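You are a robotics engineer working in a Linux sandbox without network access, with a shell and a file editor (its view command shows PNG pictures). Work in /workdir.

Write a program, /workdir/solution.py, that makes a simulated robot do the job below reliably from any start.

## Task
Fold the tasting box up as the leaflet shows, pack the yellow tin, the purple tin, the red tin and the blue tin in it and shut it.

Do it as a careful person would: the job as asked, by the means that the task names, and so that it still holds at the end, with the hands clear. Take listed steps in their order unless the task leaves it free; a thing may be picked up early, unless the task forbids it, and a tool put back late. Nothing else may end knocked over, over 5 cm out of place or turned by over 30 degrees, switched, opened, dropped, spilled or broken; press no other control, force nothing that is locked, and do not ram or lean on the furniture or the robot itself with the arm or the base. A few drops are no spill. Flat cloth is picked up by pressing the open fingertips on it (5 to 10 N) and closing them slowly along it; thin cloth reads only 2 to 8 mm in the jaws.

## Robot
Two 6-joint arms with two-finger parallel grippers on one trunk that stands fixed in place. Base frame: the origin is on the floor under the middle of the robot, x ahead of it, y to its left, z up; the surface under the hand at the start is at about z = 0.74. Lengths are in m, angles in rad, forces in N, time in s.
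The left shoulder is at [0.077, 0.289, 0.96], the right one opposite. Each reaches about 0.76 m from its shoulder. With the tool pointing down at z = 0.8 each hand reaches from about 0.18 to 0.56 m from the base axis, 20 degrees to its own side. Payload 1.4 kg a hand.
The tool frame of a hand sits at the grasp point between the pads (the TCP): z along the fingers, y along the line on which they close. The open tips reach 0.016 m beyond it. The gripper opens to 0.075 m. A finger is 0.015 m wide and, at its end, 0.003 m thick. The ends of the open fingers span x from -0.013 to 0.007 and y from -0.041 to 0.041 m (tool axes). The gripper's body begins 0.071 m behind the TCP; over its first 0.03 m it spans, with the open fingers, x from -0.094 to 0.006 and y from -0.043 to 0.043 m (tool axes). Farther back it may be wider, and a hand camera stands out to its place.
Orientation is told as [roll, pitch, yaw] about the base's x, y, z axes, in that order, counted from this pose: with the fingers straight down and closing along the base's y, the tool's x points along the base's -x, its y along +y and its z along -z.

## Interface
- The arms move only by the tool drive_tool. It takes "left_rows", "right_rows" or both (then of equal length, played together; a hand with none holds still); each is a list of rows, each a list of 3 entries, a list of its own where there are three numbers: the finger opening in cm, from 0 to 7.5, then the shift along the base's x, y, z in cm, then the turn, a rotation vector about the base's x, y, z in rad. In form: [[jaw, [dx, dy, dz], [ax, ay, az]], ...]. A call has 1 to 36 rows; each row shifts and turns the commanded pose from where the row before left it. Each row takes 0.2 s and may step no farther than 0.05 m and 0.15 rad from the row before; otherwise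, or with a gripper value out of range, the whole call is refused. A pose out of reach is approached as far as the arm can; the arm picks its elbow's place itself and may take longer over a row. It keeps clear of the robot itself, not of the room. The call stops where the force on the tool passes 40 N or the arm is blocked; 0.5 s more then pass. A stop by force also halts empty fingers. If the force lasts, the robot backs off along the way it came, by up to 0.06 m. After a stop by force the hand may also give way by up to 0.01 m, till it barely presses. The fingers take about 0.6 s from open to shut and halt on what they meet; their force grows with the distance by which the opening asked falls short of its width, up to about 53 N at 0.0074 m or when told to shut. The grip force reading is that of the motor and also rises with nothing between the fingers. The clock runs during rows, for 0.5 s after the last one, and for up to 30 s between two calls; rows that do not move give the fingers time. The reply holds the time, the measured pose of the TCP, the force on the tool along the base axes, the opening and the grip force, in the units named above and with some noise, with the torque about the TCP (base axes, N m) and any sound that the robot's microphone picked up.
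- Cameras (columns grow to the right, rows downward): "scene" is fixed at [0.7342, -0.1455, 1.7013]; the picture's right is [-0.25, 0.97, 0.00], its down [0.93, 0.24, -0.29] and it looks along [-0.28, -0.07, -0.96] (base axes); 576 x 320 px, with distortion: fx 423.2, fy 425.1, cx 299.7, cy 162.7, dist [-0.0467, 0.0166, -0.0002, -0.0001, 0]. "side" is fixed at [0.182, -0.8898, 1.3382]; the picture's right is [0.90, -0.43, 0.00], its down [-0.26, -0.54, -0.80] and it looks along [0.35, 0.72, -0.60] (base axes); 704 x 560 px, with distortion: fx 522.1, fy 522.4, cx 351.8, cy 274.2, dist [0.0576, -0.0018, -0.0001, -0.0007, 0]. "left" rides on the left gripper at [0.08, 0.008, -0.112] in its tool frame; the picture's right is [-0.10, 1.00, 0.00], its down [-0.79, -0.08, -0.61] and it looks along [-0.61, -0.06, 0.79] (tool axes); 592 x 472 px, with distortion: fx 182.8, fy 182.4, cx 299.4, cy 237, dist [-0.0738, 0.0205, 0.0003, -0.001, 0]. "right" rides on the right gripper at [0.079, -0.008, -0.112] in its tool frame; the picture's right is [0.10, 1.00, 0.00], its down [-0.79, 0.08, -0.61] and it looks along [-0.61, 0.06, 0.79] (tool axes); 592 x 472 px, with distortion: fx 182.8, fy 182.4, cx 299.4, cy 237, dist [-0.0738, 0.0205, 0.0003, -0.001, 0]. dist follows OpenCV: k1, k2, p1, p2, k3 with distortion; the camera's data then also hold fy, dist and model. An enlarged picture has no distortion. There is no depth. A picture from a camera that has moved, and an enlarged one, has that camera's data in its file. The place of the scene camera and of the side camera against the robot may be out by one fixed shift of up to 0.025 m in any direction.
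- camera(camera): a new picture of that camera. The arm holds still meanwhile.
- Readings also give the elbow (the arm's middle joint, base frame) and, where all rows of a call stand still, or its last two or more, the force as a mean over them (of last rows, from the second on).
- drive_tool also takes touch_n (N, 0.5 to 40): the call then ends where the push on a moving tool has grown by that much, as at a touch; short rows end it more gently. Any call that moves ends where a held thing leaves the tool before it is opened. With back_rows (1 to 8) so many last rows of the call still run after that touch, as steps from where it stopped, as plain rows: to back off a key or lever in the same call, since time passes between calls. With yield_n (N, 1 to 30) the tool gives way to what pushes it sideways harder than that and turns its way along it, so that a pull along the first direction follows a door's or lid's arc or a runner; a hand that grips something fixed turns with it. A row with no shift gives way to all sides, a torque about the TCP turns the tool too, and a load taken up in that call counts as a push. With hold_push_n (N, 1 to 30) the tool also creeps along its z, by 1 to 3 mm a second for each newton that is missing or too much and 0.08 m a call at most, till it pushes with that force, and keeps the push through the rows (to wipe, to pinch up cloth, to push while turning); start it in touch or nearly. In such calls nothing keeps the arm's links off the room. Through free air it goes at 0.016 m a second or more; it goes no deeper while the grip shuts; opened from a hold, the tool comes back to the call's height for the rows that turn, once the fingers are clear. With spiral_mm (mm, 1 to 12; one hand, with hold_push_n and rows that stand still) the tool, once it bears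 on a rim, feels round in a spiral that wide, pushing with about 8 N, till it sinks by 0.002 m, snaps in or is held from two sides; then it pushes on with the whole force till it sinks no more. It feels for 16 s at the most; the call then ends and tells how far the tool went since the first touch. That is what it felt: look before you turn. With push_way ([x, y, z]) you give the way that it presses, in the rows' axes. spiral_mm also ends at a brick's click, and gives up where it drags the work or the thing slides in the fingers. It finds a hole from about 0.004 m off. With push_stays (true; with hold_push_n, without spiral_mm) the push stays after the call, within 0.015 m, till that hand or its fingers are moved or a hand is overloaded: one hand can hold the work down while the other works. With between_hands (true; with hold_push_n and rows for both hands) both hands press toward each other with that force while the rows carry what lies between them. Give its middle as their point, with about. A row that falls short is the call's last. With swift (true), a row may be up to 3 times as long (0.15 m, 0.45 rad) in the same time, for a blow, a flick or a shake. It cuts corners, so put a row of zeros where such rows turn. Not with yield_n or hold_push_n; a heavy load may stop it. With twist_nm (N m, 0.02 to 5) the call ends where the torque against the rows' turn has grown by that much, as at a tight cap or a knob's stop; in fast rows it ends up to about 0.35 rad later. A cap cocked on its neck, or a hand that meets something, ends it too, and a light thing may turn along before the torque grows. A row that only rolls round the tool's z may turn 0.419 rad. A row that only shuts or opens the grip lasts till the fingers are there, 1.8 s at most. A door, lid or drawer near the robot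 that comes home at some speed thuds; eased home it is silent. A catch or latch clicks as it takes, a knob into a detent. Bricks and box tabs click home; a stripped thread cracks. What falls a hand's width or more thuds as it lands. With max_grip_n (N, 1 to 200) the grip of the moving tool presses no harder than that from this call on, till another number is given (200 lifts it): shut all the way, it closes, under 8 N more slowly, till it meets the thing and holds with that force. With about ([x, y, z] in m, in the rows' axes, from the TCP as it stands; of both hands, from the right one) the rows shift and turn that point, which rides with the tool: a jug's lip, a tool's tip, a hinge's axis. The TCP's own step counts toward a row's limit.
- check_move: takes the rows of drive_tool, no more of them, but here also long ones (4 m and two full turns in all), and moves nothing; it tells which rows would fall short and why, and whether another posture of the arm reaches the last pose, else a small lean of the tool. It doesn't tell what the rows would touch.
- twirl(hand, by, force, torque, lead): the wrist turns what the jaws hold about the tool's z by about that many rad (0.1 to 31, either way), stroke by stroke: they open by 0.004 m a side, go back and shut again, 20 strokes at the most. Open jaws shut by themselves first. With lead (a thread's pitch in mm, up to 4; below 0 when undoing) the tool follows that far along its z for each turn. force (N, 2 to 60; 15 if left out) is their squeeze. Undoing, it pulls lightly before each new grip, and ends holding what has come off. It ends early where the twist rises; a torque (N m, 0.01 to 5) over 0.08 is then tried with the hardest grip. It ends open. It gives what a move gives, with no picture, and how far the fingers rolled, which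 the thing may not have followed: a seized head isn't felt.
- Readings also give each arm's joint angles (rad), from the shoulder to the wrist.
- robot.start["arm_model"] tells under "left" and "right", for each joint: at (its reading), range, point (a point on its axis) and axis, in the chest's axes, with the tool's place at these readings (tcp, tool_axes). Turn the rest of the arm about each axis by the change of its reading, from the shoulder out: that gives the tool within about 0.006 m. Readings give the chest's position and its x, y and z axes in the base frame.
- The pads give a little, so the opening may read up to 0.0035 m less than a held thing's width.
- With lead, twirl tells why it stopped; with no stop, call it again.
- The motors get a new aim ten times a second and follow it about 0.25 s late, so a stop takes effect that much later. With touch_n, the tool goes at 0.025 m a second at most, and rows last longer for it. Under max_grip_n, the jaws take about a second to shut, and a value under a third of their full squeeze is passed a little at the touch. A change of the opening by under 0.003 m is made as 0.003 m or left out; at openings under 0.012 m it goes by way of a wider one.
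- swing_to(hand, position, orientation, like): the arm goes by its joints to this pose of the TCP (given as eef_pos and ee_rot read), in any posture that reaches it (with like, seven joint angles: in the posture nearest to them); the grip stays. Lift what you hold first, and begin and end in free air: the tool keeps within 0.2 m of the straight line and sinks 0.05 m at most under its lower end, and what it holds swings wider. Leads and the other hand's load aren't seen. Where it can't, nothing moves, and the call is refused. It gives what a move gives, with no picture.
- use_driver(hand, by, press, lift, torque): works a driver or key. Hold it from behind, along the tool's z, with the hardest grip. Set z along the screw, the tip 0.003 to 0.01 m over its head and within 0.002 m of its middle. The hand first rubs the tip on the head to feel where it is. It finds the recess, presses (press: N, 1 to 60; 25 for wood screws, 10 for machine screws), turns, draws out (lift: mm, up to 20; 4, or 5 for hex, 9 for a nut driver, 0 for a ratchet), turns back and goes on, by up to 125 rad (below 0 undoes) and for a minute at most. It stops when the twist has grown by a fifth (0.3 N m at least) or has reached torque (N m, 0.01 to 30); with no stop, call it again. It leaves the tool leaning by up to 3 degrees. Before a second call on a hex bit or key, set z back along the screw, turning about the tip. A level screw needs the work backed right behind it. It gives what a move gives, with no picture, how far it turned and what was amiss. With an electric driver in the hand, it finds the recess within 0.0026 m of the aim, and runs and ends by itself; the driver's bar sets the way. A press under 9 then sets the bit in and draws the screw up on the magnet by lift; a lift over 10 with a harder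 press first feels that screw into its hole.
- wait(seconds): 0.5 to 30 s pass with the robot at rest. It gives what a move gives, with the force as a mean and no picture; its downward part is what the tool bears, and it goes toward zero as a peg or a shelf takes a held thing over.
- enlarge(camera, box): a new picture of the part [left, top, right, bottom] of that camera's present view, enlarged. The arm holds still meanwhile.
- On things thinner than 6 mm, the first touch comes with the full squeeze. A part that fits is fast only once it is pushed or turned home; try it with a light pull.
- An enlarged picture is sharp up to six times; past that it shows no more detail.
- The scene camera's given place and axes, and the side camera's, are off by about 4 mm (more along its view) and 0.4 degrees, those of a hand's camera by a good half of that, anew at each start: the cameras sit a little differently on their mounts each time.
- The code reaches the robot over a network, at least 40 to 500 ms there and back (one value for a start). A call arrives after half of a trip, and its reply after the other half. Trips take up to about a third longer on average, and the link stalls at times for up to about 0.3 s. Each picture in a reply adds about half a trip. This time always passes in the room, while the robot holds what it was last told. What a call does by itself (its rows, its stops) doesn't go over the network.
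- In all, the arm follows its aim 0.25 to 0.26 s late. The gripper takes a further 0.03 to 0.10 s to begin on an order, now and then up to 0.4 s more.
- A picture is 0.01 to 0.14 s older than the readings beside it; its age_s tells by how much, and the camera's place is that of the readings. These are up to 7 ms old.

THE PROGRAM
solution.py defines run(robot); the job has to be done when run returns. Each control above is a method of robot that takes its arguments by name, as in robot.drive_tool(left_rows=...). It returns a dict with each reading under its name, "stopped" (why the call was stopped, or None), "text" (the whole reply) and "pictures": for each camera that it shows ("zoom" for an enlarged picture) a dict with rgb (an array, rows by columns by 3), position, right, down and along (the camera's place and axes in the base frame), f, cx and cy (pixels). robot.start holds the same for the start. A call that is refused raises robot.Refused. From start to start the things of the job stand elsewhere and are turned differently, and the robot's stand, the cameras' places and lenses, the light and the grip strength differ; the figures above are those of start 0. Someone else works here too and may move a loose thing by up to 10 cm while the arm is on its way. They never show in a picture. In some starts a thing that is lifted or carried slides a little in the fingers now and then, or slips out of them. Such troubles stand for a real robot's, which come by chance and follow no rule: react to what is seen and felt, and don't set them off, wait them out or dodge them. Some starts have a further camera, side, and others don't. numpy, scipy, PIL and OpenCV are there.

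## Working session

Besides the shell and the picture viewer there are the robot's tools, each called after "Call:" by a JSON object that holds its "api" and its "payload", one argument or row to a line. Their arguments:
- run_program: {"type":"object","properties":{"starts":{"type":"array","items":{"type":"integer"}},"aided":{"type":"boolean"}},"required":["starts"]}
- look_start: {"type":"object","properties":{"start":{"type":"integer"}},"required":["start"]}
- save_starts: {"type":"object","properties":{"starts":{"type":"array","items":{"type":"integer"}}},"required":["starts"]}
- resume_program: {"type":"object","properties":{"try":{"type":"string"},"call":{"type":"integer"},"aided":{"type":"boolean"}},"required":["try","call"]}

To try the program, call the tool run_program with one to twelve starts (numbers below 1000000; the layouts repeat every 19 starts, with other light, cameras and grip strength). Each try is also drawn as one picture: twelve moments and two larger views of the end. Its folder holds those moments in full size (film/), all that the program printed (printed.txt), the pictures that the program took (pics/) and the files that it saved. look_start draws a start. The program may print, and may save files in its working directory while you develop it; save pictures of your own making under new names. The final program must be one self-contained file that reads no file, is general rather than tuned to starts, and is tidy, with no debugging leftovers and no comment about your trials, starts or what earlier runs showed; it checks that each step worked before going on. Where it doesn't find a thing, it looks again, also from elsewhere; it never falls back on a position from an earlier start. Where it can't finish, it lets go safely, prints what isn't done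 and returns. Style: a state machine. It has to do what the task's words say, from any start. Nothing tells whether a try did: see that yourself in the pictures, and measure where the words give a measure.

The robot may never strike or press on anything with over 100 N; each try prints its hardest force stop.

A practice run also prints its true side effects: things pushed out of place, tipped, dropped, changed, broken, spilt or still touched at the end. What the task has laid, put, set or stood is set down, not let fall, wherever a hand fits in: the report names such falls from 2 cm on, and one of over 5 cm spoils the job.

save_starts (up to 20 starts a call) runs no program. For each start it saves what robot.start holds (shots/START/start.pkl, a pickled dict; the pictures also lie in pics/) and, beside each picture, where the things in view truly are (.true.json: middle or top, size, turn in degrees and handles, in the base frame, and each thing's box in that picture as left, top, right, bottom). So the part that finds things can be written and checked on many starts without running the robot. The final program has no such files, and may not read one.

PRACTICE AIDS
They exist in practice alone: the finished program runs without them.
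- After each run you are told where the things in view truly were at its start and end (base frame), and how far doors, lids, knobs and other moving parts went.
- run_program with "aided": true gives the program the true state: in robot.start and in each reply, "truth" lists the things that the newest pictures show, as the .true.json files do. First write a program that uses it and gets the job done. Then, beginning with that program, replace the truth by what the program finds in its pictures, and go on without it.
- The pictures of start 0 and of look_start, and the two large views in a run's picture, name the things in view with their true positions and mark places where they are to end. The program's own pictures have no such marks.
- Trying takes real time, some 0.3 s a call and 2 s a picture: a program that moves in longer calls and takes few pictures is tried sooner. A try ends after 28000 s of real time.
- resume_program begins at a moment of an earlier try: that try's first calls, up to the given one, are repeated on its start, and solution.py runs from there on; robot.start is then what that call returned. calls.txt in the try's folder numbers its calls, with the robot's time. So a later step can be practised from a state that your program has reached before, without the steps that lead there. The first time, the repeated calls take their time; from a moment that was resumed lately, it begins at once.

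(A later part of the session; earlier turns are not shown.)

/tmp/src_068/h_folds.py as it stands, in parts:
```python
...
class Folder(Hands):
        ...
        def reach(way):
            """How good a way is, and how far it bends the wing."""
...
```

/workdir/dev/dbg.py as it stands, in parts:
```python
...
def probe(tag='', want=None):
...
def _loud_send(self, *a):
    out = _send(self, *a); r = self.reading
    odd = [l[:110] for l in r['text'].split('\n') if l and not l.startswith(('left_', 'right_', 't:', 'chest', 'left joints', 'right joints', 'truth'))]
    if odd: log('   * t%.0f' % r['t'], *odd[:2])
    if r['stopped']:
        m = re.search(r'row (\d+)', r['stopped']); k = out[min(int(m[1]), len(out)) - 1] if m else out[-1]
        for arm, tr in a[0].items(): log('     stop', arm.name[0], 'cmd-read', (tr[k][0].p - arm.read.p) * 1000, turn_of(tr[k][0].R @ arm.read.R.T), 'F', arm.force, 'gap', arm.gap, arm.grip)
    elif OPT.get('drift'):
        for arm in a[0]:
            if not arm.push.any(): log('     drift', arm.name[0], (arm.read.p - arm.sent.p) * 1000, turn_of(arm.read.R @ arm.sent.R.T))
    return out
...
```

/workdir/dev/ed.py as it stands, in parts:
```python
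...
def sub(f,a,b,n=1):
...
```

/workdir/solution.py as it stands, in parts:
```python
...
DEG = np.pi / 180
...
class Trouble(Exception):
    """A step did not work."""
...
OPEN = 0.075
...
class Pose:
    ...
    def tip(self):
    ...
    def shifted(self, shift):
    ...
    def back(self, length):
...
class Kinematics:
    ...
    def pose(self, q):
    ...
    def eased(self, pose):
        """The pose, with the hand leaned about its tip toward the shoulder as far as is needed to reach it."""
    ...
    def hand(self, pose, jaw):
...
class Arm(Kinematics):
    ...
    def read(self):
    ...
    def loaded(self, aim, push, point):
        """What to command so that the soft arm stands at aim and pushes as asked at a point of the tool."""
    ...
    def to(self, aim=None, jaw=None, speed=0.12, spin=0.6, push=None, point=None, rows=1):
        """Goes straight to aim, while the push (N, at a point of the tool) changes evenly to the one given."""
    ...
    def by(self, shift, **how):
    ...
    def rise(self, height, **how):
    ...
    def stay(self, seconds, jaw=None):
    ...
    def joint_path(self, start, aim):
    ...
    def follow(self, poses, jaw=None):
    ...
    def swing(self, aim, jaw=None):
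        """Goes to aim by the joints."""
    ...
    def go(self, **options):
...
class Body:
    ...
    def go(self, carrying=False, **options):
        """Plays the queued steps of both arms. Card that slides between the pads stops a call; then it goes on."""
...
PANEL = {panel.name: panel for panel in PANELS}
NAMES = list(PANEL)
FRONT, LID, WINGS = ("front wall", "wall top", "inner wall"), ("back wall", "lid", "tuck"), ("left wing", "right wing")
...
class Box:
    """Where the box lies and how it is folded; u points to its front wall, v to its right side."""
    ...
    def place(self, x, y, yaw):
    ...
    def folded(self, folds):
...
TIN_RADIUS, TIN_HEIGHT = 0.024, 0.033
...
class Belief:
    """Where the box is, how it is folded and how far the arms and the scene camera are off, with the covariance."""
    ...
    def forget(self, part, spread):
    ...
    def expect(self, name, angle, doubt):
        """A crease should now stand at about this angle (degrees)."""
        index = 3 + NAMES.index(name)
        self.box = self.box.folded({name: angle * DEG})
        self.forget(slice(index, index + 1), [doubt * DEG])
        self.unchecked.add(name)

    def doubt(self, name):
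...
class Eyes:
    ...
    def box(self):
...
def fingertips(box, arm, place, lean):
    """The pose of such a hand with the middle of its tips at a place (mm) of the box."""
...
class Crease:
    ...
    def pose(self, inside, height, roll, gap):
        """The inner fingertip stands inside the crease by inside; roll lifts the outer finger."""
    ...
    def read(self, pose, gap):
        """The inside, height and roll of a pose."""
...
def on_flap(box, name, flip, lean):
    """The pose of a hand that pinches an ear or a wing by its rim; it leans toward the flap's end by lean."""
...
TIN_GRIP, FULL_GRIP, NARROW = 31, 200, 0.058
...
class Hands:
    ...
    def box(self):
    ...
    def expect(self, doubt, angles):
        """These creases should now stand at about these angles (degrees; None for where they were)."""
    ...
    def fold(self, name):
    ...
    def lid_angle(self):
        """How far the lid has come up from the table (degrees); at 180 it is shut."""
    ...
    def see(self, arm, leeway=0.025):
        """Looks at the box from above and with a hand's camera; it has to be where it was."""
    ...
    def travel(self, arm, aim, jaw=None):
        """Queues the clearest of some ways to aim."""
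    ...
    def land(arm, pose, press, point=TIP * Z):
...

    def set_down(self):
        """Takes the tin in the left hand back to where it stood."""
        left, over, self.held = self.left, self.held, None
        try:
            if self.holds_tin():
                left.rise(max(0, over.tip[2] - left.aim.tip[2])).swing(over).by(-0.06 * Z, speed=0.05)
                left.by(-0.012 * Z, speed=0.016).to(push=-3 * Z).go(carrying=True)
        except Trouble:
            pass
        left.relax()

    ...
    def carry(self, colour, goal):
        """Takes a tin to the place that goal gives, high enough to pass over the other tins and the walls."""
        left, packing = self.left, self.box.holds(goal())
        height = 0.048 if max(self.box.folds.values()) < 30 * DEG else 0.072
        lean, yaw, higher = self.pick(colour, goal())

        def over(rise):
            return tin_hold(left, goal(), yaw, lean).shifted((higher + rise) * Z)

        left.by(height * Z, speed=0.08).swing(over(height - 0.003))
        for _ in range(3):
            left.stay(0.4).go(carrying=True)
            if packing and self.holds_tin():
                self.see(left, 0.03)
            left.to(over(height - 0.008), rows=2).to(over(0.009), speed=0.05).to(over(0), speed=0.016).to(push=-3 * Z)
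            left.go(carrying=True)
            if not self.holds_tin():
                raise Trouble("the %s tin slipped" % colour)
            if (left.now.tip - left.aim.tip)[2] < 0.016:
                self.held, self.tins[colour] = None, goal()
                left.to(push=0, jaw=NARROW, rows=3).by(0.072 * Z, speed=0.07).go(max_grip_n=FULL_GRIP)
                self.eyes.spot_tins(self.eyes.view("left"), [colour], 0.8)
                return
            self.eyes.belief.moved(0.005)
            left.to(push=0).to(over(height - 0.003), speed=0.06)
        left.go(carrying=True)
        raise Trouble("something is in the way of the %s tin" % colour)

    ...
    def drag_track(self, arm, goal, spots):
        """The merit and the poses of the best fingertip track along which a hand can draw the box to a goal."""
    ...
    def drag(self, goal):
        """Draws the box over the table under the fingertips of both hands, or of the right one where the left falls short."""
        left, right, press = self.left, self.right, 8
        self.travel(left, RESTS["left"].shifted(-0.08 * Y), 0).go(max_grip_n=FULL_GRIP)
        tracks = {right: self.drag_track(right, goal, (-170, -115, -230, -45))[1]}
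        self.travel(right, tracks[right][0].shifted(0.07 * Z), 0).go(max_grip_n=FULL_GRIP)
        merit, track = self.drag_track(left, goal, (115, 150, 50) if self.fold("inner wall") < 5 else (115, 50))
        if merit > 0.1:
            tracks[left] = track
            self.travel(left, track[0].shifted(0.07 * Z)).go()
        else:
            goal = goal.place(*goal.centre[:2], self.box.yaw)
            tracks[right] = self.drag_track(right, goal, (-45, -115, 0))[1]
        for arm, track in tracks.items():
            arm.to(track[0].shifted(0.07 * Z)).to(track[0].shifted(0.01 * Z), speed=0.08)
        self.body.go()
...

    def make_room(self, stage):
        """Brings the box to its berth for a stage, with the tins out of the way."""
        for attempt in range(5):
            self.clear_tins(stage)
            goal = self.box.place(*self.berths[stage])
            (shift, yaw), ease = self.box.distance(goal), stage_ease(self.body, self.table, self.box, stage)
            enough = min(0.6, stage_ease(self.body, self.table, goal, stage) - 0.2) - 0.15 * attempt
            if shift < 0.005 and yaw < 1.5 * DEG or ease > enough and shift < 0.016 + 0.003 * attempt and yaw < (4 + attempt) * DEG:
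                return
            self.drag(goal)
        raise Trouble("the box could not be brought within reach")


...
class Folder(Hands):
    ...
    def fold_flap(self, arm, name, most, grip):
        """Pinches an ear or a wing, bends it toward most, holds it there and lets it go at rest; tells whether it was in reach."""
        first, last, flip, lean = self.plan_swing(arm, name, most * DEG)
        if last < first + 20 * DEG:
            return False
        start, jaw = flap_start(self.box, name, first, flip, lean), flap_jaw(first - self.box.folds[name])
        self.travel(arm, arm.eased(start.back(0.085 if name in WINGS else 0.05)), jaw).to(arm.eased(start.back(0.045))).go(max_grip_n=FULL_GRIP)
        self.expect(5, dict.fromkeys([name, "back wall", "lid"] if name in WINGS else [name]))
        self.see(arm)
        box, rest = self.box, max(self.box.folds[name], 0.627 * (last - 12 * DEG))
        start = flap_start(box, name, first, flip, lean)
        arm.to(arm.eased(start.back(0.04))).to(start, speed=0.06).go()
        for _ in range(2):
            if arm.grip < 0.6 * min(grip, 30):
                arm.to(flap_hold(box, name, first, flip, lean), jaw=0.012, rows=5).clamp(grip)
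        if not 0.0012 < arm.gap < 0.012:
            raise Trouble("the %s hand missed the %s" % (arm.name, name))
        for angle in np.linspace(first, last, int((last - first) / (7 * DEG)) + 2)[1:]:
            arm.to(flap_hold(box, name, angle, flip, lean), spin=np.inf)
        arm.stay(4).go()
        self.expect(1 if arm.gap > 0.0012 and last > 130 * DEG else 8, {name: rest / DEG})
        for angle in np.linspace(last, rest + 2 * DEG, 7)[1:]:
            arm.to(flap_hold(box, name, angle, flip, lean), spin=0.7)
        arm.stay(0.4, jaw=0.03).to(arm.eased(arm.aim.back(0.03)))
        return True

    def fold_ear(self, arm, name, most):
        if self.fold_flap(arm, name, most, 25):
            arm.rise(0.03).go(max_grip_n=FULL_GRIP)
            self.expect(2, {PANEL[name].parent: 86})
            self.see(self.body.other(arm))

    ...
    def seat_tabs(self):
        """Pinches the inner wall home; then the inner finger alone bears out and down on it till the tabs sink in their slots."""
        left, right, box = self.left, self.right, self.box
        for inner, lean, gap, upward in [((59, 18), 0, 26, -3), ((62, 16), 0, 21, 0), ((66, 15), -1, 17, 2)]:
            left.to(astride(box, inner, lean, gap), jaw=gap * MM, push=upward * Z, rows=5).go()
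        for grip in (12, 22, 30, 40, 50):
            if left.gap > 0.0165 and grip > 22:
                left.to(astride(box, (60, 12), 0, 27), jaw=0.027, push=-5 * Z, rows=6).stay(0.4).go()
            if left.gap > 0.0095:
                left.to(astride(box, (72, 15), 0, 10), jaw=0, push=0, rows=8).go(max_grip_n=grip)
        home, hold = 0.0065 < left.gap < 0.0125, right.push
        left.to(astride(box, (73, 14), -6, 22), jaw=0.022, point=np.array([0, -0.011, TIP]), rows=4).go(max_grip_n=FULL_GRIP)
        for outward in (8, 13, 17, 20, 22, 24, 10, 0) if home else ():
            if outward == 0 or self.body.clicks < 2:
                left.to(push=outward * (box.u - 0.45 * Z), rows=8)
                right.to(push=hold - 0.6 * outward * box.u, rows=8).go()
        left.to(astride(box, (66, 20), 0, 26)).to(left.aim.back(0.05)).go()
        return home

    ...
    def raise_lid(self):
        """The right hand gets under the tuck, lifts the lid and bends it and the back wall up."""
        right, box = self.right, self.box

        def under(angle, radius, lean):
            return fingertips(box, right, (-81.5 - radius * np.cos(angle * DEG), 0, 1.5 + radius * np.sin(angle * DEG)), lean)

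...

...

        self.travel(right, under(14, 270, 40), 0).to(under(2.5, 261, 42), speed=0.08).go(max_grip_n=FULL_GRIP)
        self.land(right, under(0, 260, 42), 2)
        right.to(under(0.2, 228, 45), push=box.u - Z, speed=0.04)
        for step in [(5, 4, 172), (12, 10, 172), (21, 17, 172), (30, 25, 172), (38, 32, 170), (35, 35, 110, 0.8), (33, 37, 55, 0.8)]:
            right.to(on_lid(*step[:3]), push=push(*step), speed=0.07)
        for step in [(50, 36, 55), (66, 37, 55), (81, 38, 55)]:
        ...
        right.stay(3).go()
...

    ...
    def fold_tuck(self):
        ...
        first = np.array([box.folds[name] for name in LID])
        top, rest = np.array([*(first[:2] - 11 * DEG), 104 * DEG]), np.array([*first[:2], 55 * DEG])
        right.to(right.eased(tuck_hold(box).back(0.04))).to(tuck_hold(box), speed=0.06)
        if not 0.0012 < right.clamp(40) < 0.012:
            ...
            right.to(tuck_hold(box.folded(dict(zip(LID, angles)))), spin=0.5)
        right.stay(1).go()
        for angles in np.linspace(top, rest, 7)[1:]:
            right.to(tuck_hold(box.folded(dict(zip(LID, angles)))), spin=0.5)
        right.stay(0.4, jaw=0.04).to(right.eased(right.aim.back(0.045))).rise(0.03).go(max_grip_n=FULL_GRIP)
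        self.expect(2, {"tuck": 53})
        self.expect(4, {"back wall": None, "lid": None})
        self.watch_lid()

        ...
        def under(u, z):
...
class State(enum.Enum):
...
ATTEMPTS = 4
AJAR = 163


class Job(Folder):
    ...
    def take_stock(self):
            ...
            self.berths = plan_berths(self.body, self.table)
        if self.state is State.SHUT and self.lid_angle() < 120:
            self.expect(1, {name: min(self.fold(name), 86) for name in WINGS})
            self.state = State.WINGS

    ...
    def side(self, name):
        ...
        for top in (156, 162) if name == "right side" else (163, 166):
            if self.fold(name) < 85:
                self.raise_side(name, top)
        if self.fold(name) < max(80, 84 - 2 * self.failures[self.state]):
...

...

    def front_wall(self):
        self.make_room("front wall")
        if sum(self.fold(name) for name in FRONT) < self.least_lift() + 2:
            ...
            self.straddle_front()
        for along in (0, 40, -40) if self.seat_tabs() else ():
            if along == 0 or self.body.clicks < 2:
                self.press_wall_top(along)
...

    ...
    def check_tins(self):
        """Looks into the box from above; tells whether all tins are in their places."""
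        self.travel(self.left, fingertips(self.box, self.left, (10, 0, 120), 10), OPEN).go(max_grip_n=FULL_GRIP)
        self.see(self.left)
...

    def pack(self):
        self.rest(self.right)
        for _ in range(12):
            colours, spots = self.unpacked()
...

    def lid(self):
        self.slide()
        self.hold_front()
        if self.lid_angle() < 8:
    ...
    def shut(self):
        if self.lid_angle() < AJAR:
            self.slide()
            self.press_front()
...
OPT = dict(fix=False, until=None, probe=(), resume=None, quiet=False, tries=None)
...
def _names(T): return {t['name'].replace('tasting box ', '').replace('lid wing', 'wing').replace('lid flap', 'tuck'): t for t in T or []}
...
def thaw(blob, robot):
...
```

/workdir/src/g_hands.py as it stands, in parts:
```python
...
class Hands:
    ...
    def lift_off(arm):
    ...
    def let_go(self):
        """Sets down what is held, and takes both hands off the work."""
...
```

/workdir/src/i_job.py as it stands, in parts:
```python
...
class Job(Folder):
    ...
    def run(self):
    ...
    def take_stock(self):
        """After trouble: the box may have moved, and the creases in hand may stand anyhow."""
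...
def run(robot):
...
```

```bash
cd /workdir && python3 /tmp/tt1.py ls left_side back_ears 073 070 | sed 's/ ?//g' | awk '{printf "%s:", $1; p=""; for(i=2;i<=NF;i++) if($i!=p){printf " %s",$i; p=$i}; printf " | "}'; echo; awk '/== left_side/{f=1} /== back_ears/{f=0} f' runs/073_start48/log.txt | grep -v "lift_flap\|meet_edge\|roll_edge" | tail -16 | cut -c1-170;  awk '/== left_side/{f=1} /== back_ears/{f=0} f' runs/073_start52/log.txt | grep -v "lift_flap\|meet_edge\|roll_edge" | tail -9 | cut -c1-170
```

```text
070_38: 15.4 90.1 | 070_39: 0.0 18.3 86.9 | 070_40: 0.0 19.3 90.7 | 070_41: 18.5 87.5 | 070_42: 10.6 85.8 | 070_43: 19.6 87.7 | 070_44: 12.3 86.4 | 070_45: 10.0 89.8 | 070_46: 16.2 85.6 | 070_47: 18.8 90.4 | 073_44: 18.2 85.4 | 073_48: 15.1 85.9 | 073_49: 19.0 92.3 | 073_50: 16.7 90.1 | 073_51: 19.7 90.5 | 073_52: 19.5 91.8 | 073_53: 19.9 90.6 | 073_54: 9.2 90.6 | 073_55: 21.2 91.8 | 073_56: 11.3 86.5 | 073_59: 0.0 13.5 92.7 | 073_60: 0.0 14.9 90.9 | 
 209 side L g0.0/39 at 200,-0,126 P 0,0,0 F 1,0,-1 off -0,-0,-4
 211 raise_side R g54.6/0 at -17,-91,78 P 0,0,0 F -1,5,-0 off -2,-0,1
 213 hold_down L g0.0/39 at 29,41,95 P 0,0,0 F 1,-1,1 off 2,-4,2
 215 hold_down L g0.0/40 at 28,41,14 P 0,0,0 F 1,-0,2 off 1,-4,2
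 218 land<hold_down L g0.0/38 at 31,48,-1 P 0,0,-28 F -0,-2,28 off 4,3,-4
  look29 zr q0.94 0.359 -0.091 86 err 5 2 -1 
 220 push_over L g0.0/39 at 31,46,-1 P 0,0,-28 F -1,-1,27 off 3,0,-4 R g54.6/0 at -15,-112,14 P 0,0,0 F 0,0,0 off -0,1,3
 222 land<push_over R g54.6/0 at -16,-111,4 P 0,0,-3 F 0,-0,4 off -1,1,4
 226 push_over L g0.0/39 at 32,46,-0 P -0,-3,-28 F 0,2,28 off 3,-0,-3 R g55.2/3 at -17,-51,32 P 0,5,-4 F 1,-6,2 off -2,5,-5
 228 push_over L g0.0/39 at 32,45,1 P -0,-2,-28 F -0,1,26 off 3,-1,-2 R g55.0/2 at -18,-42,31 P 0,5,-2 F 0,-6,-1 off -3,0,-5
 231 push_over L g0.0/38 at 32,45,-0 P -0,-2,-28 F 0,2,29 off 3,-0,-3 R g54.9/1 at -19,-28,19 P 0,4,-14 F -2,-4,19 off -4,-2,6
 234 push_over L g0.0/39 at 32,46,-1 P -0,-2,-28 F 0,3,30 off 3,-0,-4 R g55.2/2 at -20,-26,15 P 0,5,-21 F -0,-4,24 off -5,2,3
 236 push_over L g0.0/39 at 32,45,-0 P -0,-3,-28 F 0,4,29 off 3,-0,-3 R g55.2/3 at -19,-26,15 P 0,5,-23 F -1,-4,25 off -4,0,2
 240 push_over L g0.0/39 at 32,46,-1 P 0,0,-28 F -0,1,27 off 3,0,-4 R g54.6/0 at -15,-61,81 P 0,0,0 F 0,0,-2 off -0,3,-3
 242 lift_off<raise_side L g0.0/40 at 44,45,73 P 0,0,0 F 0,-1,-1 off 2,-0,-5 R g54.6/0 at -60,-0,105 P 0,0,0 F 1,-0,-0 off 0,-0,-0
  look31 zr q0.94 0.360 -0.091 86 err 6 2 -1 ls=86~1/86 lfe=-11~3/-9 lbe=-12~3/-12
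 170 land<push_over R g55.1/0 at -15,-112,5 P 0,0,-3 F 0,-2,5 off 0,-1,6
 174 push_over L g0.0/39 at 29,49,3 P -0,-3,-28 F -0,2,28 off 1,2,-0 R g55.4/2 at -16,-51,34 P 0,5,-4 F 0,-7,3 off -1,5,-5
 176 push_over L g0.0/38 at 29,49,2 P -0,-2,-28 F -0,0,28 off 1,2,-1 R g55.4/2 at -17,-41,33 P 0,5,-2 F -0,-5,-1 off -2,1,-5
 179 push_over L g0.0/39 at 29,49,2 P -0,-2,-28 F 1,4,28 off 1,2,-1 R g55.3/1 at -19,-25,20 P 0,4,-14 F -1,-5,18 off -4,0,5
 182 push_over L g0.0/38 at 29,49,2 P -0,-2,-28 F 1,3,28 off 1,2,-1 R g55.4/2 at -19,-21,15 P 0,4,-19 F 1,-4,18 off -4,3,-0
 185 push_over L g0.0/39 at 29,49,2 P -0,-2,-28 F 1,4,29 off 1,2,-1 R g55.4/2 at -19,-21,15 P 0,4,-18 F -0,-5,17 off -4,0,-1
 188 push_over L g0.0/38 at 29,50,1 P 0,0,-28 F -0,-1,28 off 1,3,-2 R g55.1/0 at -17,-63,82 P 0,0,0 F -1,4,-0 off -2,1,-3
 191 lift_off<raise_side L g0.0/39 at 43,49,75 P 0,0,0 F -1,-2,-2 off 1,1,-2 R g55.1/0 at -61,2,105 P 0,0,0 F 0,-1,-0 off -1,2,-0
  look25 zr q0.98 0.355 -0.084 82 err 2 -1 -0 ls=92~1/92 lfe=-34~3/-34 lbe=-35~3/-36
```

```bash
cd /workdir && for d in runs/073_* runs/070_* runs/066_*; do echo -n "${d#runs/}: "; awk '/== front_wall/{f=1} /== pack/{f=0} f' $d/log.txt | grep -A1 "heard" | grep -v "^--" | awk '/heard/{n=gsub(/click/,"click"); next} {printf "%s(%d,%s) ", substr($2,1,5), n, $8}'; echo -n " | "; done | sed 's/_start/_/g'
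```

```text
073_44: seat_(2,24,0,-11)  | 073_48: seat_(2,24,-0,-11)  | 073_49: seat_(2,22,0,-10)  | 073_50: seat_(2,22,0,-10)  | 073_51: seat_(2,22,-0,-10)  | 073_52: seat_(2,22,-0,-10)  | 073_53: seat_(2,22,0,-10)  | 073_54: seat_(2,22,0,-10)  | 073_55: seat_(2,22,0,-10)  | 073_56: seat_(2,13,0,-6)  | 073_59: seat_(2,24,0,-11)  | 073_60: seat_(2,22,0,-10)  | 070_38: land<(2,0,0,-4)  | 070_39: seat_(2,13,0,-6)  | 070_40:  | 070_41: seat_(2,22,0,-10)  | 070_42: seat_(2,17,0,-8)  | 070_43: seat_(2,10,-0,-4)  | 070_44:  | 070_45: seat_(2,22,0,-10)  | 070_46: seat_(2,22,-0,-10)  | 070_47: seat_(2,22,-0,-10)  | 066_1: seat_(2,22,0,-10)  | 066_14: land<(2,0,0,-4)  | 066_16: seat_(2,0,0,0)  | 066_17: seat_(2,8,0,-4)  | 066_2: seat_(2,22,-0,-10)  | 066_3: seat_(2,22,0,-10)  | 066_5: seat_(2,22,-0,-10)  | 066_6: seat_(2,10,0,-4)  | 066_8: seat_(2,22,0,-10)  | 066_9: seat_(2,13,0,-6)  | 
```

```bash
cd /workdir && cat dev/ed.py && python3 - <<'E'
exec(open('/workdir/dev/ed.py').read())
# belief: what is known for sure is not sought
sub(D,'''        """A crease should now stand at about this angle (degrees)."""''','''        """A crease should now stand at about this angle (degrees); unless the doubt is under a degree, the next look checks that."""''')
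sub(D,'''        self.unchecked.add(name)
''','''        self.unchecked |= {name} if doubt >= 1 else set()
''')
# carrying
sub(G,'''    def set_down(self):
''','''    def bear(self, aim):
        """Queues the way by the joints to aim, raised wherever the tin or the hand would hang lower than at its ends."""
        left, up = self.left, self.left.aim.R[2]

        def lowest(pose):
            balls, upright = left.hand(pose, left.gap), min(1, pose.R[2] @ up)
            return min((balls[:, 2] - balls[:, 3]).min(), pose.back(0.009).tip[2] - 0.02 * upright - TIN_RADIUS * np.sqrt(1 - upright ** 2))

        floor = min(lowest(left.aim), lowest(aim))
        return left.follow(pose.shifted(max(0, floor - lowest(pose)) * Z) for pose in left.joint_path(left.aim, aim))

    def set_down(self):
''')
sub(G,'''                left.rise(max(0, over.tip[2] - left.aim.tip[2])).swing(over).by(-0.06 * Z, speed=0.05)
''','''                left.rise(max(0, over.tip[2] - left.aim.tip[2]))
                self.bear(over).by(-0.06 * Z, speed=0.05)
''')
sub(G,'''        left.by(height * Z, speed=0.08).swing(over(height - 0.003))
''','''        left.by(height * Z, speed=0.08)
        self.bear(over(height - 0.003))
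''')
sub(G,'''        merit, track = self.drag_track(left, goal, (115, 150, 50) if self.fold("inner wall") < 5 else (115, 50))
''','''        spots = (35,) if self.fold("front wall") > 20 else (115, 50) if self.fold("inner wall") > 5 else (115, 150, 50)
        merit, track = self.drag_track(left, goal, spots)
''')
sub(G,'''    def make_room(self, stage):
''','''    def bring_back(self):
        """Draws a tray that has been pushed away from the left arm back to where it was folded."""
        for _ in range(3):
            goal = self.box.place(*self.berths["front wall"])
            if np.linalg.norm(self.box.centre - self.left.root) > np.linalg.norm(goal.centre - self.left.root) + 0.03:
                self.drag(goal)

    def make_room(self, stage):
''')
sub(I,'''        self.travel(self.left, fingertips(self.box, self.left, (10, 0, 120), 10), OPEN)''','''        self.travel(self.left, self.left.eased(fingertips(self.box, self.left, (10, 0, 120), 10)), OPEN)''')
sub(I,'''    def pack(self):
''','''    def pack(self):
        self.bring_back()
''')
sub(I,'''    def lid(self):
''','''    def lid(self):
        self.bring_back()
''')
# sides upright
sub(I,'''            if self.fold(name) < 85:
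                self.raise_side''','''            if self.fold(name) < 88 - 3 * min(1, self.failures[self.state]):
                self.raise_side''')
sub(H,'''        arm.stay(0.4, jaw=0.03).to(arm.eased(arm.aim.back(0.03)))
''','''        if name.endswith("front ear"):
            arm.to(on_flap(box.folded({PANEL[name].parent: 94 * DEG, name: rest + 2 * DEG}), name, flip, lean), rows=5)
        arm.stay(0.4, jaw=0.03).to(arm.eased(arm.aim.back(0.03)))
''')
sub(H,'''        """Pinches an ear or a wing, bends it toward most, holds it there and lets it go at rest; tells whether it was in reach."""
''','''        """Pinches an ear or a wing, bends it toward most, holds it there and lets it go at rest; tells whether it was in reach.

        A side is stood upright by its front ear, which would else be in the way of the wall top.
        """
''')
sub(H,'''            self.expect(2, {PANEL[name].parent: 86})
''','''            self.expect(2, {PANEL[name].parent: 90 if name.endswith("front ear") else 86})
''')
sub(H,'for outward in (8, 13, 17, 20, 22, 24, 10, 0)','for outward in (8, 13, 17, 20, 22, 24, 26, 28, 10, 0)')
sub(I,'''        for along in (0, 40, -40) if self.seat_tabs() else ():
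''','''        for along in (0, 40, -40) if self.seat_tabs() and (self.body.clicks or self.front_stands()) else ():
''')
sub(I,'''    def front_wall(self):
''','''    def front_stands(self):
        self.expect(15, dict.fromkeys(FRONT, 75))
        self.see(self.left)
        return self.fold("front wall") > 80

    def front_wall(self):
''')
# tuck and lid
sub(H,'''        top, rest = np.array([*(first[:2] - 11 * DEG), 104 * DEG]), np.array([*first[:2], 55 * DEG])
''','''        lowered = np.clip((self.lid_angle() - 31) / 2, 0, 11) * DEG
        top, rest = np.array([*(first[:2] - lowered), 104 * DEG]), np.array([*first[:2], 55 * DEG])
''')
sub(H,'''        right.stay(1).go()
''','''        right.stay(1).go()
        self.expect(0.9 if right.gap > 0.0012 else 15, {"tuck": 53})
''')
sub(H,'''        self.expect(2, {"tuck": 53})
''','')
sub(H,'''        self.travel(right, under(14, 270, 40), 0).to(under(2.5, 261, 42), speed=0.08).go(max_grip_n=FULL_GRIP)
        self.land(right, under(0, 260, 42), 2)
        right.to(under(0.2, 228, 45), push=box.u - Z, speed=0.04)
        for step in [(5, 4, 172), (12, 10, 172), (21, 17, 172), (30, 25, 172), (38, 32, 170), (35, 35, 110, 0.8), (33, 37, 55, 0.8)]:
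''','''        alongs = (172, 172, 172, 172, 172, 170) if self.fold("tuck") < 35 else (156, 155, 146, 138, 135, 135)
        self.travel(right, under(14, 270, 40), 0).to(under(2.5, 261, 42), speed=0.08).go(max_grip_n=FULL_GRIP)
        self.land(right, under(0, 260, 42), 2)
        right.to(under(0.2, 56 + alongs[0], 45), push=box.u - Z, speed=0.04)
        for step in [*zip((5, 12, 21, 30, 38), (4, 10, 17, 25, 32), alongs[1:]), (35, 35, 110, 0.8), (33, 37, 55, 0.8)]:
''')
sub(I,'AJAR = 163\n','SUNK, AJAR = 40, 163\n')
sub(I,'''        if self.state is State.SHUT and self.lid_angle() < 120:
''','''        if self.state in (State.WINGS, State.TUCK, State.SHUT) and self.lid_angle() < SUNK + 5:
            self.state = State.LID
        if self.state is State.SHUT and self.lid_angle() < 120:
''')
sub(I,'''        if self.lid_angle() < AJAR:
''','''        if self.lid_angle() < SUNK:
            raise Trouble("the lid has sunk")
        if self.lid_angle() < AJAR:
''')
E
cat >> dev/x_fresh.py <<'E'

def fresh(job, state, folds, hold=None):
    job.survey_views = []; b = job.eyes.belief
    th = {}
    for cam in ('scene', 'left', 'right'): th.update(_names(job.body.robot.camera(camera=cam).get('truth')))
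    t = th['tasting box']
    b.box = Box(*t['centre'][:2], (t['yaw'] - 90) * DEG, {k: v * DEG for k, v in folds.items()} | {k: v['now'] * DEG for k, v in th.items() if 'now' in v and k in NAMES})
    b.forget(Belief.BOX, [0.004, 0.004, 0.01])
    if hold:
        r = job.right; r.push = -25 * Z; r.aim = r.now; r.sent = r.command = r.loaded(r.aim, r.push, r.point); r.jaw = 0; r.afloat = False
    job.left.astray = job.right.astray = True
    job.state = state
    other = thaw(base64.b64decode(OPT['donor']), job.body.robot); job.eyes.table = other.eyes.table; job.berths = other.berths
E
python3 dev/b.py && python3 -c "import ast;ast.parse(open('solution.py').read())"; cat dev/dry.py | head -30
```

```text
import os
os.chdir('/workdir')
A,B,D,E,F,G,H,I=['src/'+f for f in 'a_arm.py b_model.py d_see.py e_room.py f_poses.py g_hands.py h_folds.py i_job.py'.split()]
def sub(f,a,b,n=1):
    s=open(f).read(); assert s.count(a)>=1,('missing',f,a[:80]); assert n==0 or s.count(a)==n,(s.count(a),f,a[:80]); open(f,'w').write(s.replace(a,b))
def between(f,a,b,new):
    """replaces from the start of a up to the start of b"""
    s=open(f).read(); assert s.count(a)==1,(s.count(a),f,a[:80]); i=s.index(a); j=s.index(b,i+1) if b else len(s); open(f,'w').write(s[:i]+new+s[j:])
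# dry.py n n n: the whole job without contact or vision; tells of poses out of reach and near collisions
import sys,glob,os,pickle,time
exec(''.join(open(f).read() for f in sorted(glob.glob('/workdir/src/*.py')))+open('/workdir/dev/dbg.py').read())
os.makedirs('/tmp/dry',exist_ok=True); os.chdir('/tmp/dry'); OPT['quiet']=True
LAY=pickle.load(open('/workdir/dev/layouts.pkl','rb'))
class Fake:
    class Refused(Exception): pass
    def __init__(s,n):
        s.start={k:v for k,v in pickle.load(open(f'/workdir/shots/{n}/start.pkl','rb')).items() if k!='pictures'}; s.s=dict(s.start); s.n=0; s.grip=0
    def drive_tool(s,left_rows=None,right_rows=None,**k):
        s.s=dict(s.s); s.n+=1; w=_where(); s.s['text']='heard: click, click' if 'press_wall_top' in w else ''
        for h,rows in(('left',left_rows),('right',right_rows)):
            if not rows: continue
            assert len(rows)<=36
            for j,d,a in rows: assert 0<=j<=7.5 and np.linalg.norm(d)<=5 and np.linalg.norm(a)<=0.15,(j,d,a)
            arm=getattr(J[0].body,h); q=arm.joints(arm.aim); P=arm.pose(q-arm.offset-JOINT_FLEX*(arm.torques(q,arm.aim,HAND_WEIGHT,HAND_MIDDLE)-arm.torques(q,arm.aim,arm.push,arm.point)))
            least=0.047 if w in('pick','carry') else 0.009 if w in('roll_front','seat_tabs','hold_front','slide') else 0.003
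            s.s[h+'_eef_pos']=P.p.tolist(); s.s[h+'_ee_rot']=Rotation.from_matrix(P.R@DOWN).as_euler('xyz').tolist(); s.s[h+'_finger_gap']=max(j/100,least); s.s[h+'_grip_force']=30 if j==0 or w=='meet_edge' else 0; n=len(rows)
        s.s['t']+=0.2*n+0.8
        return s.s
def _look(self,*a): self.count=getattr(self,"count",0)+1; self.seen=[None]; return True
Eyes.look=_look; Eyes.view=lambda s,a=None:_look(s); Eyes.follow_tins=lambda s:0
Eyes.spot_tins=lambda s,v,c,l=0:{k:s.tins[k] for k in c}
def _survey(self):
    self.eyes.belief.box=Box(*LAY[N][4]); self.tins.update({c:np.array([*p,TABLE]) for c,p in zip(np.roll(list(TINS),N),LAY[N][5])})
    T=self.eyes.table=Table.__new__(Table); T.near,T.left,T.leaflet,T.behind=LAY[N][:4]
    for arm,place in zip(self.body.arms,SURVEYS[0]): self.travel(arm,Pose(place,DOWN),OPEN).go()
    self.berths=plan_berths(self.body,T); print({k:np.round(np.array(v)*[1,1,1/DEG],3).tolist() for k,v in self.berths.items() if k in('front wall','lid')},'%.2f'%stage_ease(self.body,T,Box(*self.berths['lid']),'lid')); return State.RIGHT_SIDE
Job.survey=_survey
_carry=Hands.carry
```

```bash
cd /workdir && python3 dev/dry.py 0 5 14 2>&1 | tail -12 | cut -c1-160; python3 - <<'E'
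import base64
s=open('dev/x_fresh.py').read()
s+='''
def experiment(job):
    OPT['donor'] = %r
    fresh(job, State.SHUT, {'back wall': 15, 'lid': 10, 'tuck': 55, 'left wing': 88, 'right wing': 88, 'front wall': 90, 'wall top': 95, 'inner wall': 85, 'left side': 90, 'right side': 90,
        'left front ear': 90, 'right front ear': 90, 'left back ear': 85, 'right back ear': 85})
    job.let_go(); job.take_stock(); job.run()
''' % base64.b64encode(open('runs/073_start54/save_lid_0.bin','rb').read())
open('dev/x_111.py','w').write(s)
E
python3 dev/b.py with=dev/x_111.py
```

```text
END FRONT_WALL t445 real 27 cpu 27 looks 35
   carries 3 drags 1
--- 5
{'front wall': [0.365, -0.085, 86.0], 'lid': [0.392, 0.1, 82.0]} 0.87
TROUBLE front_wall t404 ['front_wall']: the tabs did not click home
END FRONT_WALL t414 real 24 cpu 51 looks 31
   carries 1 drags 1
--- 14
{'front wall': [0.365, -0.085, 86.0], 'lid': [0.392, 0.1, 82.0]} 0.87
TROUBLE front_wall t404 ['front_wall']: the tabs did not click home
END FRONT_WALL t414 real 25 cpu 76 looks 31
   carries 1 drags 1
```

Call:
{"api": "resume_program", "payload": {
  "try": "076_start111",
  "call": 367,
  "aided": true
}}

```text
start 111: the program ran to its end; ended at 1186 s after 113 calls; force stops 1, the hardest at 40 N; side effects: none; picture: runs/085_start111/film.png
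truly, at the start (base frame, m): tasting box middle [0.265, 0.007, 0.741], turned -165.0 degrees; tin middle [0.43, 0.084, 0.756], turned -1.0 degrees; tasting box inside top [0.266, 0.006, 0.743], turned -165.0 degrees; tin middle [0.203, 0.244, 0.756], turned -67.0 degrees; tin middle [0.445, 0.335, 0.756], turned 142.0 degrees; tin middle [0.411, 0.244, 0.756], turned -55.0 degrees; tasting box back wall middle [0.294, -0.096, 0.741], turned to -0.0 degrees (shut 90.0, open 0.0); tasting box left side middle [0.368, 0.035, 0.741], turned to -0.0 degrees (shut 90.0, open 0.0); tasting box right side middle [0.163, -0.021, 0.741], turned to -0.0 degrees (shut 90.0, open 0.0); tasting box front wall middle [0.237, 0.11, 0.741], turned to -0.0 degrees (shut 90.0, open 0.0); tasting box left back ear middle [0.396, -0.067, 0.741], turned to 0.0 degrees (shut 90.0, open 0.0); tasting box right back ear middle [0.191, -0.123, 0.741], turned to 0.0 degrees (shut 90.0, open 0.0); tasting box wall top middle [0.23, 0.138, 0.741], turned to -0.0 degrees (shut 90.0, open 0.0); tasting box left front ear middle [0.34, 0.139, 0.741], turned to -0.0 degrees (shut 90.0, open 0.0); tasting box right front ear middle [0.134, 0.083, 0.741], turned to -0.0 degrees (shut 90.0, open 0.0); tasting box inner wall middle [0.222, 0.165, 0.741], turned to 0.0 degrees (shut 90.0, open 0.0)
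truly, at the end (base frame, m): tasting box middle [0.394, 0.093, 0.741], turned 173.0 degrees; tin middle [0.421, 0.054, 0.759], turned -26.0 degrees; tasting box inside top [0.394, 0.092, 0.743], turned 173.0 degrees; tin middle [0.356, 0.067, 0.759], turned -83.0 degrees; tin middle [0.448, 0.105, 0.759], turned -24.0 degrees; tin middle [0.361, 0.129, 0.759], turned -108.0 degrees; tasting box wall top middle [0.404, 0.171, 0.791], turned to 94.1 degrees (shut 90.0, open 0.0); tasting box front wall middle [0.404, 0.175, 0.767], turned to 89.5 degrees (shut 90.0, open 0.0); tasting box inner wall middle [0.403, 0.168, 0.766], turned to 85.1 degrees (shut 90.0, open 0.0); tasting box lid flap middle [0.403, 0.163, 0.764], turned to 84.8 degrees (shut 90.0, open 0.0); tasting box right side middle [0.313, 0.104, 0.767], turned to 89.8 degrees (shut 90.0, open 0.0); tasting box right lid wing middle [0.316, 0.099, 0.769], turned to 88.6 degrees (shut 90.0, open 0.0); tasting box left front ear middle [0.456, 0.165, 0.767], turned to 89.6 degrees (shut 90.0, open 0.0); tasting box lid middle [0.393, 0.086, 0.788], turned to 94.9 degrees (shut 90.0, open 0.0); tasting box right back ear middle [0.331, 0.022, 0.767], turned to 89.4 degrees (shut 90.0, open 0.0); tasting box left lid wing middle [0.47, 0.079, 0.769], turned to 87.9 degrees (shut 90.0, open 0.0)
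truly, parts that move: tasting box back wall turns from 90 (shut) to 0 (open) degrees: -0 at the start, -0 to 90.5 on the way, 87.6 at the end; tasting box left side turns from 90 (shut) to 0 (open) degrees: -0 at the start, -0 to 89.8 on the way, 89.8 at the end; tasting box right side turns from 90 (shut) to 0 (open) degrees: -0 at the start, -0 to 89.8 on the way, 89.8 at the end; tasting box front wall turns from 90 (shut) to 0 (open) degrees: -0 at the start, -0 to 90.6 on the way, 89.5 at the end; tasting box left back ear turns from 90 (shut) to 0 (open) degrees: 0 at the start, 0 to 90 on the way, 89.3 at the end; tasting box right back ear turns from 90 (shut) to 0 (open) degrees: 0 at the start, 0 to 90 on the way, 89.4 at the end; tasting box wall top turns from 90 (shut) to 0 (open) degrees: -0 at the start, -0 to 95 on the way, 94.1 at the end; tasting box left front ear turns from 90 (shut) to 0 (open) degrees: -0 at the start, -0 to 89.6 on the way, 89.6 at the end
TROUBLE shut t1061 ['shut', 'tuck_in']: the tuck did not go in
The box is folded, packed and shut.
END DONE t1186 real 374 cpu 41 looks 22
```

```bash
cd /workdir && grep -n "==\|look\|TROUBLE\|\*\|!!" runs/085_start111/log.txt | cut -c1-150 | head -50; awk '/== tuck_in/{f=1} /TROUBLE/{f=0; exit} f' runs/085_start111/log.txt | cut -c1-150 | tail -12
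```

```text
1:   * t920 stops so far: 1, the hardest at 40 N
4:   * t923 stops so far: 1, the hardest at 40 N
8:   * t925 stops so far: 1, the hardest at 40 N
10:   * t926 stops so far: 1, the hardest at 40 N
12:  look1 s q0.82 0.412 0.160 85 err -0 -0 1 bw=-0~8/4 l=24~9/? t=53~5/55 rw=92~5/90 lw=92~5/?
13:  look2 zlr q0.92 0.420 0.163 85 err 8 3 1 bw=3~5/4 l=20~5/? t=53~5/? rw=110~5/? lw=93~5/?
14:== lid t926.4 cpu 8
15:   * t937 stops so far: 1, the hardest at 40 N
17:   * t940 stops so far: 1, the hardest at 40 N
19:  look5 zl q0.87 0.423 0.164 84 err 11 4 0 bw=3~2/4 l=20~2/? t=54~2/? rw=110~2/? lw=93~2/?
20:   * t947 stops so far: 1, the hardest at 40 N
22:   * t949 stops so far: 1, the hardest at 40 N
24:   * t953 stops so far: 1, the hardest at 40 N
26:   * t954 stops so far: 1, the hardest at 40 N
28:   * t957 stops so far: 1, the hardest at 40 N
30:  look7 zr q0.85 0.405 0.100 82 err 10 2 -0 
31:== raise_lid t956.8
32:   * t961 stops so far: 1, the hardest at 40 N
34:   * t963 stops so far: 1, the hardest at 40 N
36:   * t971 stops so far: 1, the hardest at 40 N
37:   * t976 stops so far: 1, the hardest at 40 N
39:   * t980 stops so far: 1, the hardest at 40 N
41:   * t982 stops so far: 1, the hardest at 40 N
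43:  look9 zr q0.80 0.405 0.101 82 err 10 3 -0 bw=33~3/35 l=24~3/? t=53~2/55
44:== wings t981.7 cpu 14
45:== tuck t981.7 cpu 14
46:   * t991 stops so far: 1, the hardest at 40 N
48:== shut t991.0 cpu 14
49:== raise_back t991.0
50:   * t995 stops so far: 1, the hardest at 40 N
52:   * t997 stops so far: 1, the hardest at 40 N
54:   * t999 stops so far: 1, the hardest at 40 N
56:   * t1001 stops so far: 1, the hardest at 40 N
58:   * t1003 stops so far: 1, the hardest at 40 N
60:   * t1005 stops so far: 1, the hardest at 40 N
62:   * t1007 stops so far: 1, the hardest at 40 N
64:   * t1010 stops so far: 1, the hardest at 40 N
66:   * t1012 stops so far: 1, the hardest at 40 N
68:   * t1014 stops so far: 1, the hardest at 40 N
70:   * t1015 stops so far: 1, the hardest at 40 N
72:== bring_lid_over t1015.0
73:   * t1016 stops so far: 1, the hardest at 40 N
75:   * t1019 stops so far: 1, the hardest at 40 N
77:   * t1020 stops so far: 1, the hardest at 40 N
79:   * t1022 stops so far: 1, the hardest at 40 N
81:   * t1023 stops so far: 1, the hardest at 40 N
83:   * t1025 stops so far: 1, the hardest at 40 N
85:   * t1027 stops so far: 1, the hardest at 40 N
87:   * t1029 stops so far: 1, the hardest at 40 N
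89:== tuck_in t1028.9
   * t1045 stops so far: 1, the hardest at 40 N
1045 tuck_in L g36.3/1 at 45,0,101 P -4,-0,-3 F 3,-0,3 off -3,0,-3 R g70.0/1 at -57,2,58 P 4,0,-2 F -2,2,0 off 2,3,-2
   * t1047 stops so far: 1, the hardest at 40 N
1047 tuck_in L g30.4/1 at 44,0,100 P -5,-0,-4 F 4,-1,1 off -1,0,-4 R g70.0/1 at -57,2,58 P 5,0,-2 F -3,-0,1 off 2,3,-3
   * t1049 stops so far: 1, the hardest at 40 N
1049 tuck_in L g30.4/1 at 46,1,89 P -5,-0,-3 F 2,2,1 off -3,1,-4 R g70.0/1 at -57,2,58 P 5,0,-2 F -3,1,-0 off 2,3,-3
   * t1051 stops so far: 1, the hardest at 40 N
1051 tuck_in L g30.4/1 at 47,1,79 P -5,-0,-2 F 2,2,2 off -7,1,4 R g70.0/2 at -57,2,58 P 5,0,-2 F -3,0,0 off 2,3,-3
   * t1053 stops so far: 1, the hardest at 40 N
1053 tuck_in L g33.7/1 at 46,1,76 P -5,-0,-2 F 2,0,5 off -10,1,11 R g70.0/2 at -57,2,58 P 4,0,-2 F -2,1,1 off 2,3,-3
   * t1061 stops so far: 1, the hardest at 40 N
1061 tuck_in L g41.3/0 at 55,1,86 P 0,0,-12 F -0,0,25 off -12,1,30 R g70.0/0 at -61,3,54 P 1,0,-2 F -1,1,-1 off -1,3,-6
```

```bash
cd /workdir && sed -i "s/if 'press_wall_top' in w else/if 'seat_tabs' in w else/" dev/dry.py && sed -i "s/'left joints', 'right joints', 'truth'/'left joints', 'right joints', 'truth', 'stops so far'/" dev/dbg.py && sed -n 234,256p runs/076_start110/calls.txt | tr '\n' ';'; python3 - <<'E'
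import base64
s=open('dev/x_fresh.py').read()
s+='''
def experiment(job):
    OPT['donor'] = %r
    fresh(job, State.FRONT_WALL, {'left side': 88, 'right side': 88, 'left front ear': 85, 'right front ear': 85, 'left back ear': 85, 'right back ear': 85}, True)
    job.right.astray = False
    job.berths['front wall'] = (*job.box.centre[:2], job.box.yaw)
    probe('start', ['fw', 'wt', 'iw', 'rs', 'ls']); print(_LOG[-1])
    print('stands', job.front_stands(), _LOG[-1])
    job.lift_off(job.right); job.expect(20, dict.fromkeys(FRONT, 60))
    job.let_go(); job.take_stock(); job.run()
''' % base64.b64encode(open('runs/073_start53/save_front_wall_0.bin','rb').read())
open('dev/x_110.py','w').write(s)
E
python3 dev/b.py with=dev/x_110.py until=pack probe=roll_front want=fw,wt,iw,rs,ls cams=scene,left
```

```text
234 515.8 s drive_tool;235 518.1 s drive_tool;236 519.9 s drive_tool;237 522.2 s drive_tool;238 524.6 s drive_tool;239 526.1 s drive_tool;240 528.4 s drive_tool;241 530.8 s drive_tool;242 533.1 s drive_tool;243 535.4 s drive_tool;244 537.8 s drive_tool;245 540.1 s drive_tool;246 542.5 s drive_tool;247 544.8 s drive_tool;248 546.3 s drive_tool;249 548.4 s drive_tool;250 549.8 s drive_tool;251 553.1 s drive_tool;252 554.8 s drive_tool;253 556.8 s drive_tool;254 558.1 s drive_tool;255 561.4 s drive_tool;256 563.4 s drive_tool;
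```

Call:
{"api": "resume_program", "payload": {
  "try": "076_start110",
  "call": 248,
  "aided": true
}}

```text
start 110: the program ran to its end; ended at 891 s after 178 calls; force stops 0; side effects: none; picture: runs/086_start110/film.png
truly, at the start (base frame, m): tasting box middle [0.317, -0.237, 0.741], turned 170.0 degrees; tin middle [0.324, 0.054, 0.756], turned -176.0 degrees; tasting box inside top [0.317, -0.239, 0.743], turned 170.0 degrees; tin middle [0.405, 0.106, 0.756], turned -78.0 degrees; tin middle [0.423, 0.217, 0.756], turned 167.0 degrees; tin middle [0.442, -0.003, 0.756], turned 29.0 degrees; tasting box front wall middle [0.335, -0.132, 0.741], turned to -0.0 degrees (shut 90.0, open 0.0); tasting box left side middle [0.422, -0.255, 0.741], turned to -0.0 degrees (shut 90.0, open 0.0); tasting box right side middle [0.212, -0.22, 0.741], turned to -0.0 degrees (shut 90.0, open 0.0); tasting box wall top middle [0.34, -0.104, 0.741], turned to -0.0 degrees (shut 90.0, open 0.0); tasting box back wall middle [0.299, -0.343, 0.741], turned to -0.0 degrees (shut 90.0, open 0.0); tasting box left front ear middle [0.44, -0.149, 0.741], turned to -0.0 degrees (shut 90.0, open 0.0); tasting box right front ear middle [0.23, -0.114, 0.741], turned to -0.0 degrees (shut 90.0, open 0.0); tasting box inner wall middle [0.344, -0.076, 0.741], turned to 0.0 degrees (shut 90.0, open 0.0); tasting box left back ear middle [0.405, -0.36, 0.741], turned to 0.0 degrees (shut 90.0, open 0.0); tasting box right back ear middle [0.195, -0.324, 0.741], turned to 0.0 degrees (shut 90.0, open 0.0)
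truly, at the end (base frame, m): tasting box middle [0.338, -0.133, 0.742], turned 175.0 degrees; tin middle [0.255, 0.249, 0.756], turned -178.0 degrees; tasting box inside top [0.338, -0.135, 0.743], turned 175.0 degrees; tin middle [0.304, 0.174, 0.756], turned -76.0 degrees; tin middle [0.423, 0.217, 0.756], turned 167.0 degrees; tin middle [0.538, 0.186, 0.756], turned 55.0 degrees; tasting box lid flap middle [0.311, -0.437, 0.742], turned to 0.2 degrees (shut 90.0, open 0.0); tasting box lid middle [0.32, -0.341, 0.742], turned to -0.0 degrees (shut 90.0, open 0.0); tasting box right lid wing middle [0.224, -0.336, 0.742], turned to 0.0 degrees (shut 90.0, open 0.0); tasting box left lid wing middle [0.415, -0.352, 0.742], turned to 0.4 degrees (shut 90.0, open 0.0); tasting box back wall middle [0.328, -0.24, 0.742], turned to 0.0 degrees (shut 90.0, open 0.0); tasting box right back ear middle [0.278, -0.209, 0.766], turned to 83.8 degrees (shut 90.0, open 0.0); tasting box left back ear middle [0.386, -0.219, 0.768], turned to 83.7 degrees (shut 90.0, open 0.0); tasting box right side middle [0.257, -0.126, 0.767], turned to 90.9 degrees (shut 90.0, open 0.0); tasting box wall top middle [0.348, -0.02, 0.784], turned to 11.5 degrees (shut 90.0, open 0.0); tasting box left side middle [0.42, -0.14, 0.767], turned to 86.6 degrees (shut 90.0, open 0.0)
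truly, parts that move: tasting box front wall turns from 90 (shut) to 0 (open) degrees: -0 at the start, -0 to 90.6 on the way, 52 at the end; tasting box left side turns from 90 (shut) to 0 (open) degrees: -0 at the start, -0 to 90.9 on the way, 86.6 at the end; tasting box right side turns from 90 (shut) to 0 (open) degrees: -0 at the start, -0 to 91 on the way, 90.9 at the end; tasting box wall top turns from 90 (shut) to 0 (open) degrees: -0 at the start, -0.4 to 62.5 on the way, 11.5 at the end; tasting box back wall turns from 90 (shut) to 0 (open) degrees: -0 at the start, -0 to 5.2 on the way, 0 at the end; tasting box left front ear turns from 90 (shut) to 0 (open) degrees: -0 at the start, -0 to 92 on the way, 84.7 at the end; tasting box right front ear turns from 90 (shut) to 0 (open) degrees: -0 at the start, -0 to 92.2 on the way, 88 at the end; tasting box inner wall turns from 90 (shut) to 0 (open) degrees: 0 at the start, 0 to 132.6 on the way, 79 at the end
      true start iw=72.6 wt=35.8 fw=63.0 rs=88.2 ls=86.7 tab u 52.90 z 60.56 [0.352, -0.123] tilt 0
stands False   look2 zl q0.88 0.357 -0.125 86 err 5 -2 -0 fw=65~5/63 wt=26~8/36 iw=92~8/73
TROUBLE front_wall t636 ['front_wall']: the tabs did not click home
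TROUBLE front_wall t712 ['front_wall']: the tabs did not click home
TROUBLE front_wall t787 ['front_wall']: the tabs did not click home
TROUBLE front_wall t879 ['front_wall']: the tabs did not click home
Stopped: the tabs did not click home. Not done: folding the front wall over and locking it; packing the tins; raising the back wall and the lid; folding the wings in; folding the tuck in; shutting the lid.
END FRONT_WALL t891 real 463 cpu 48 looks 32
```

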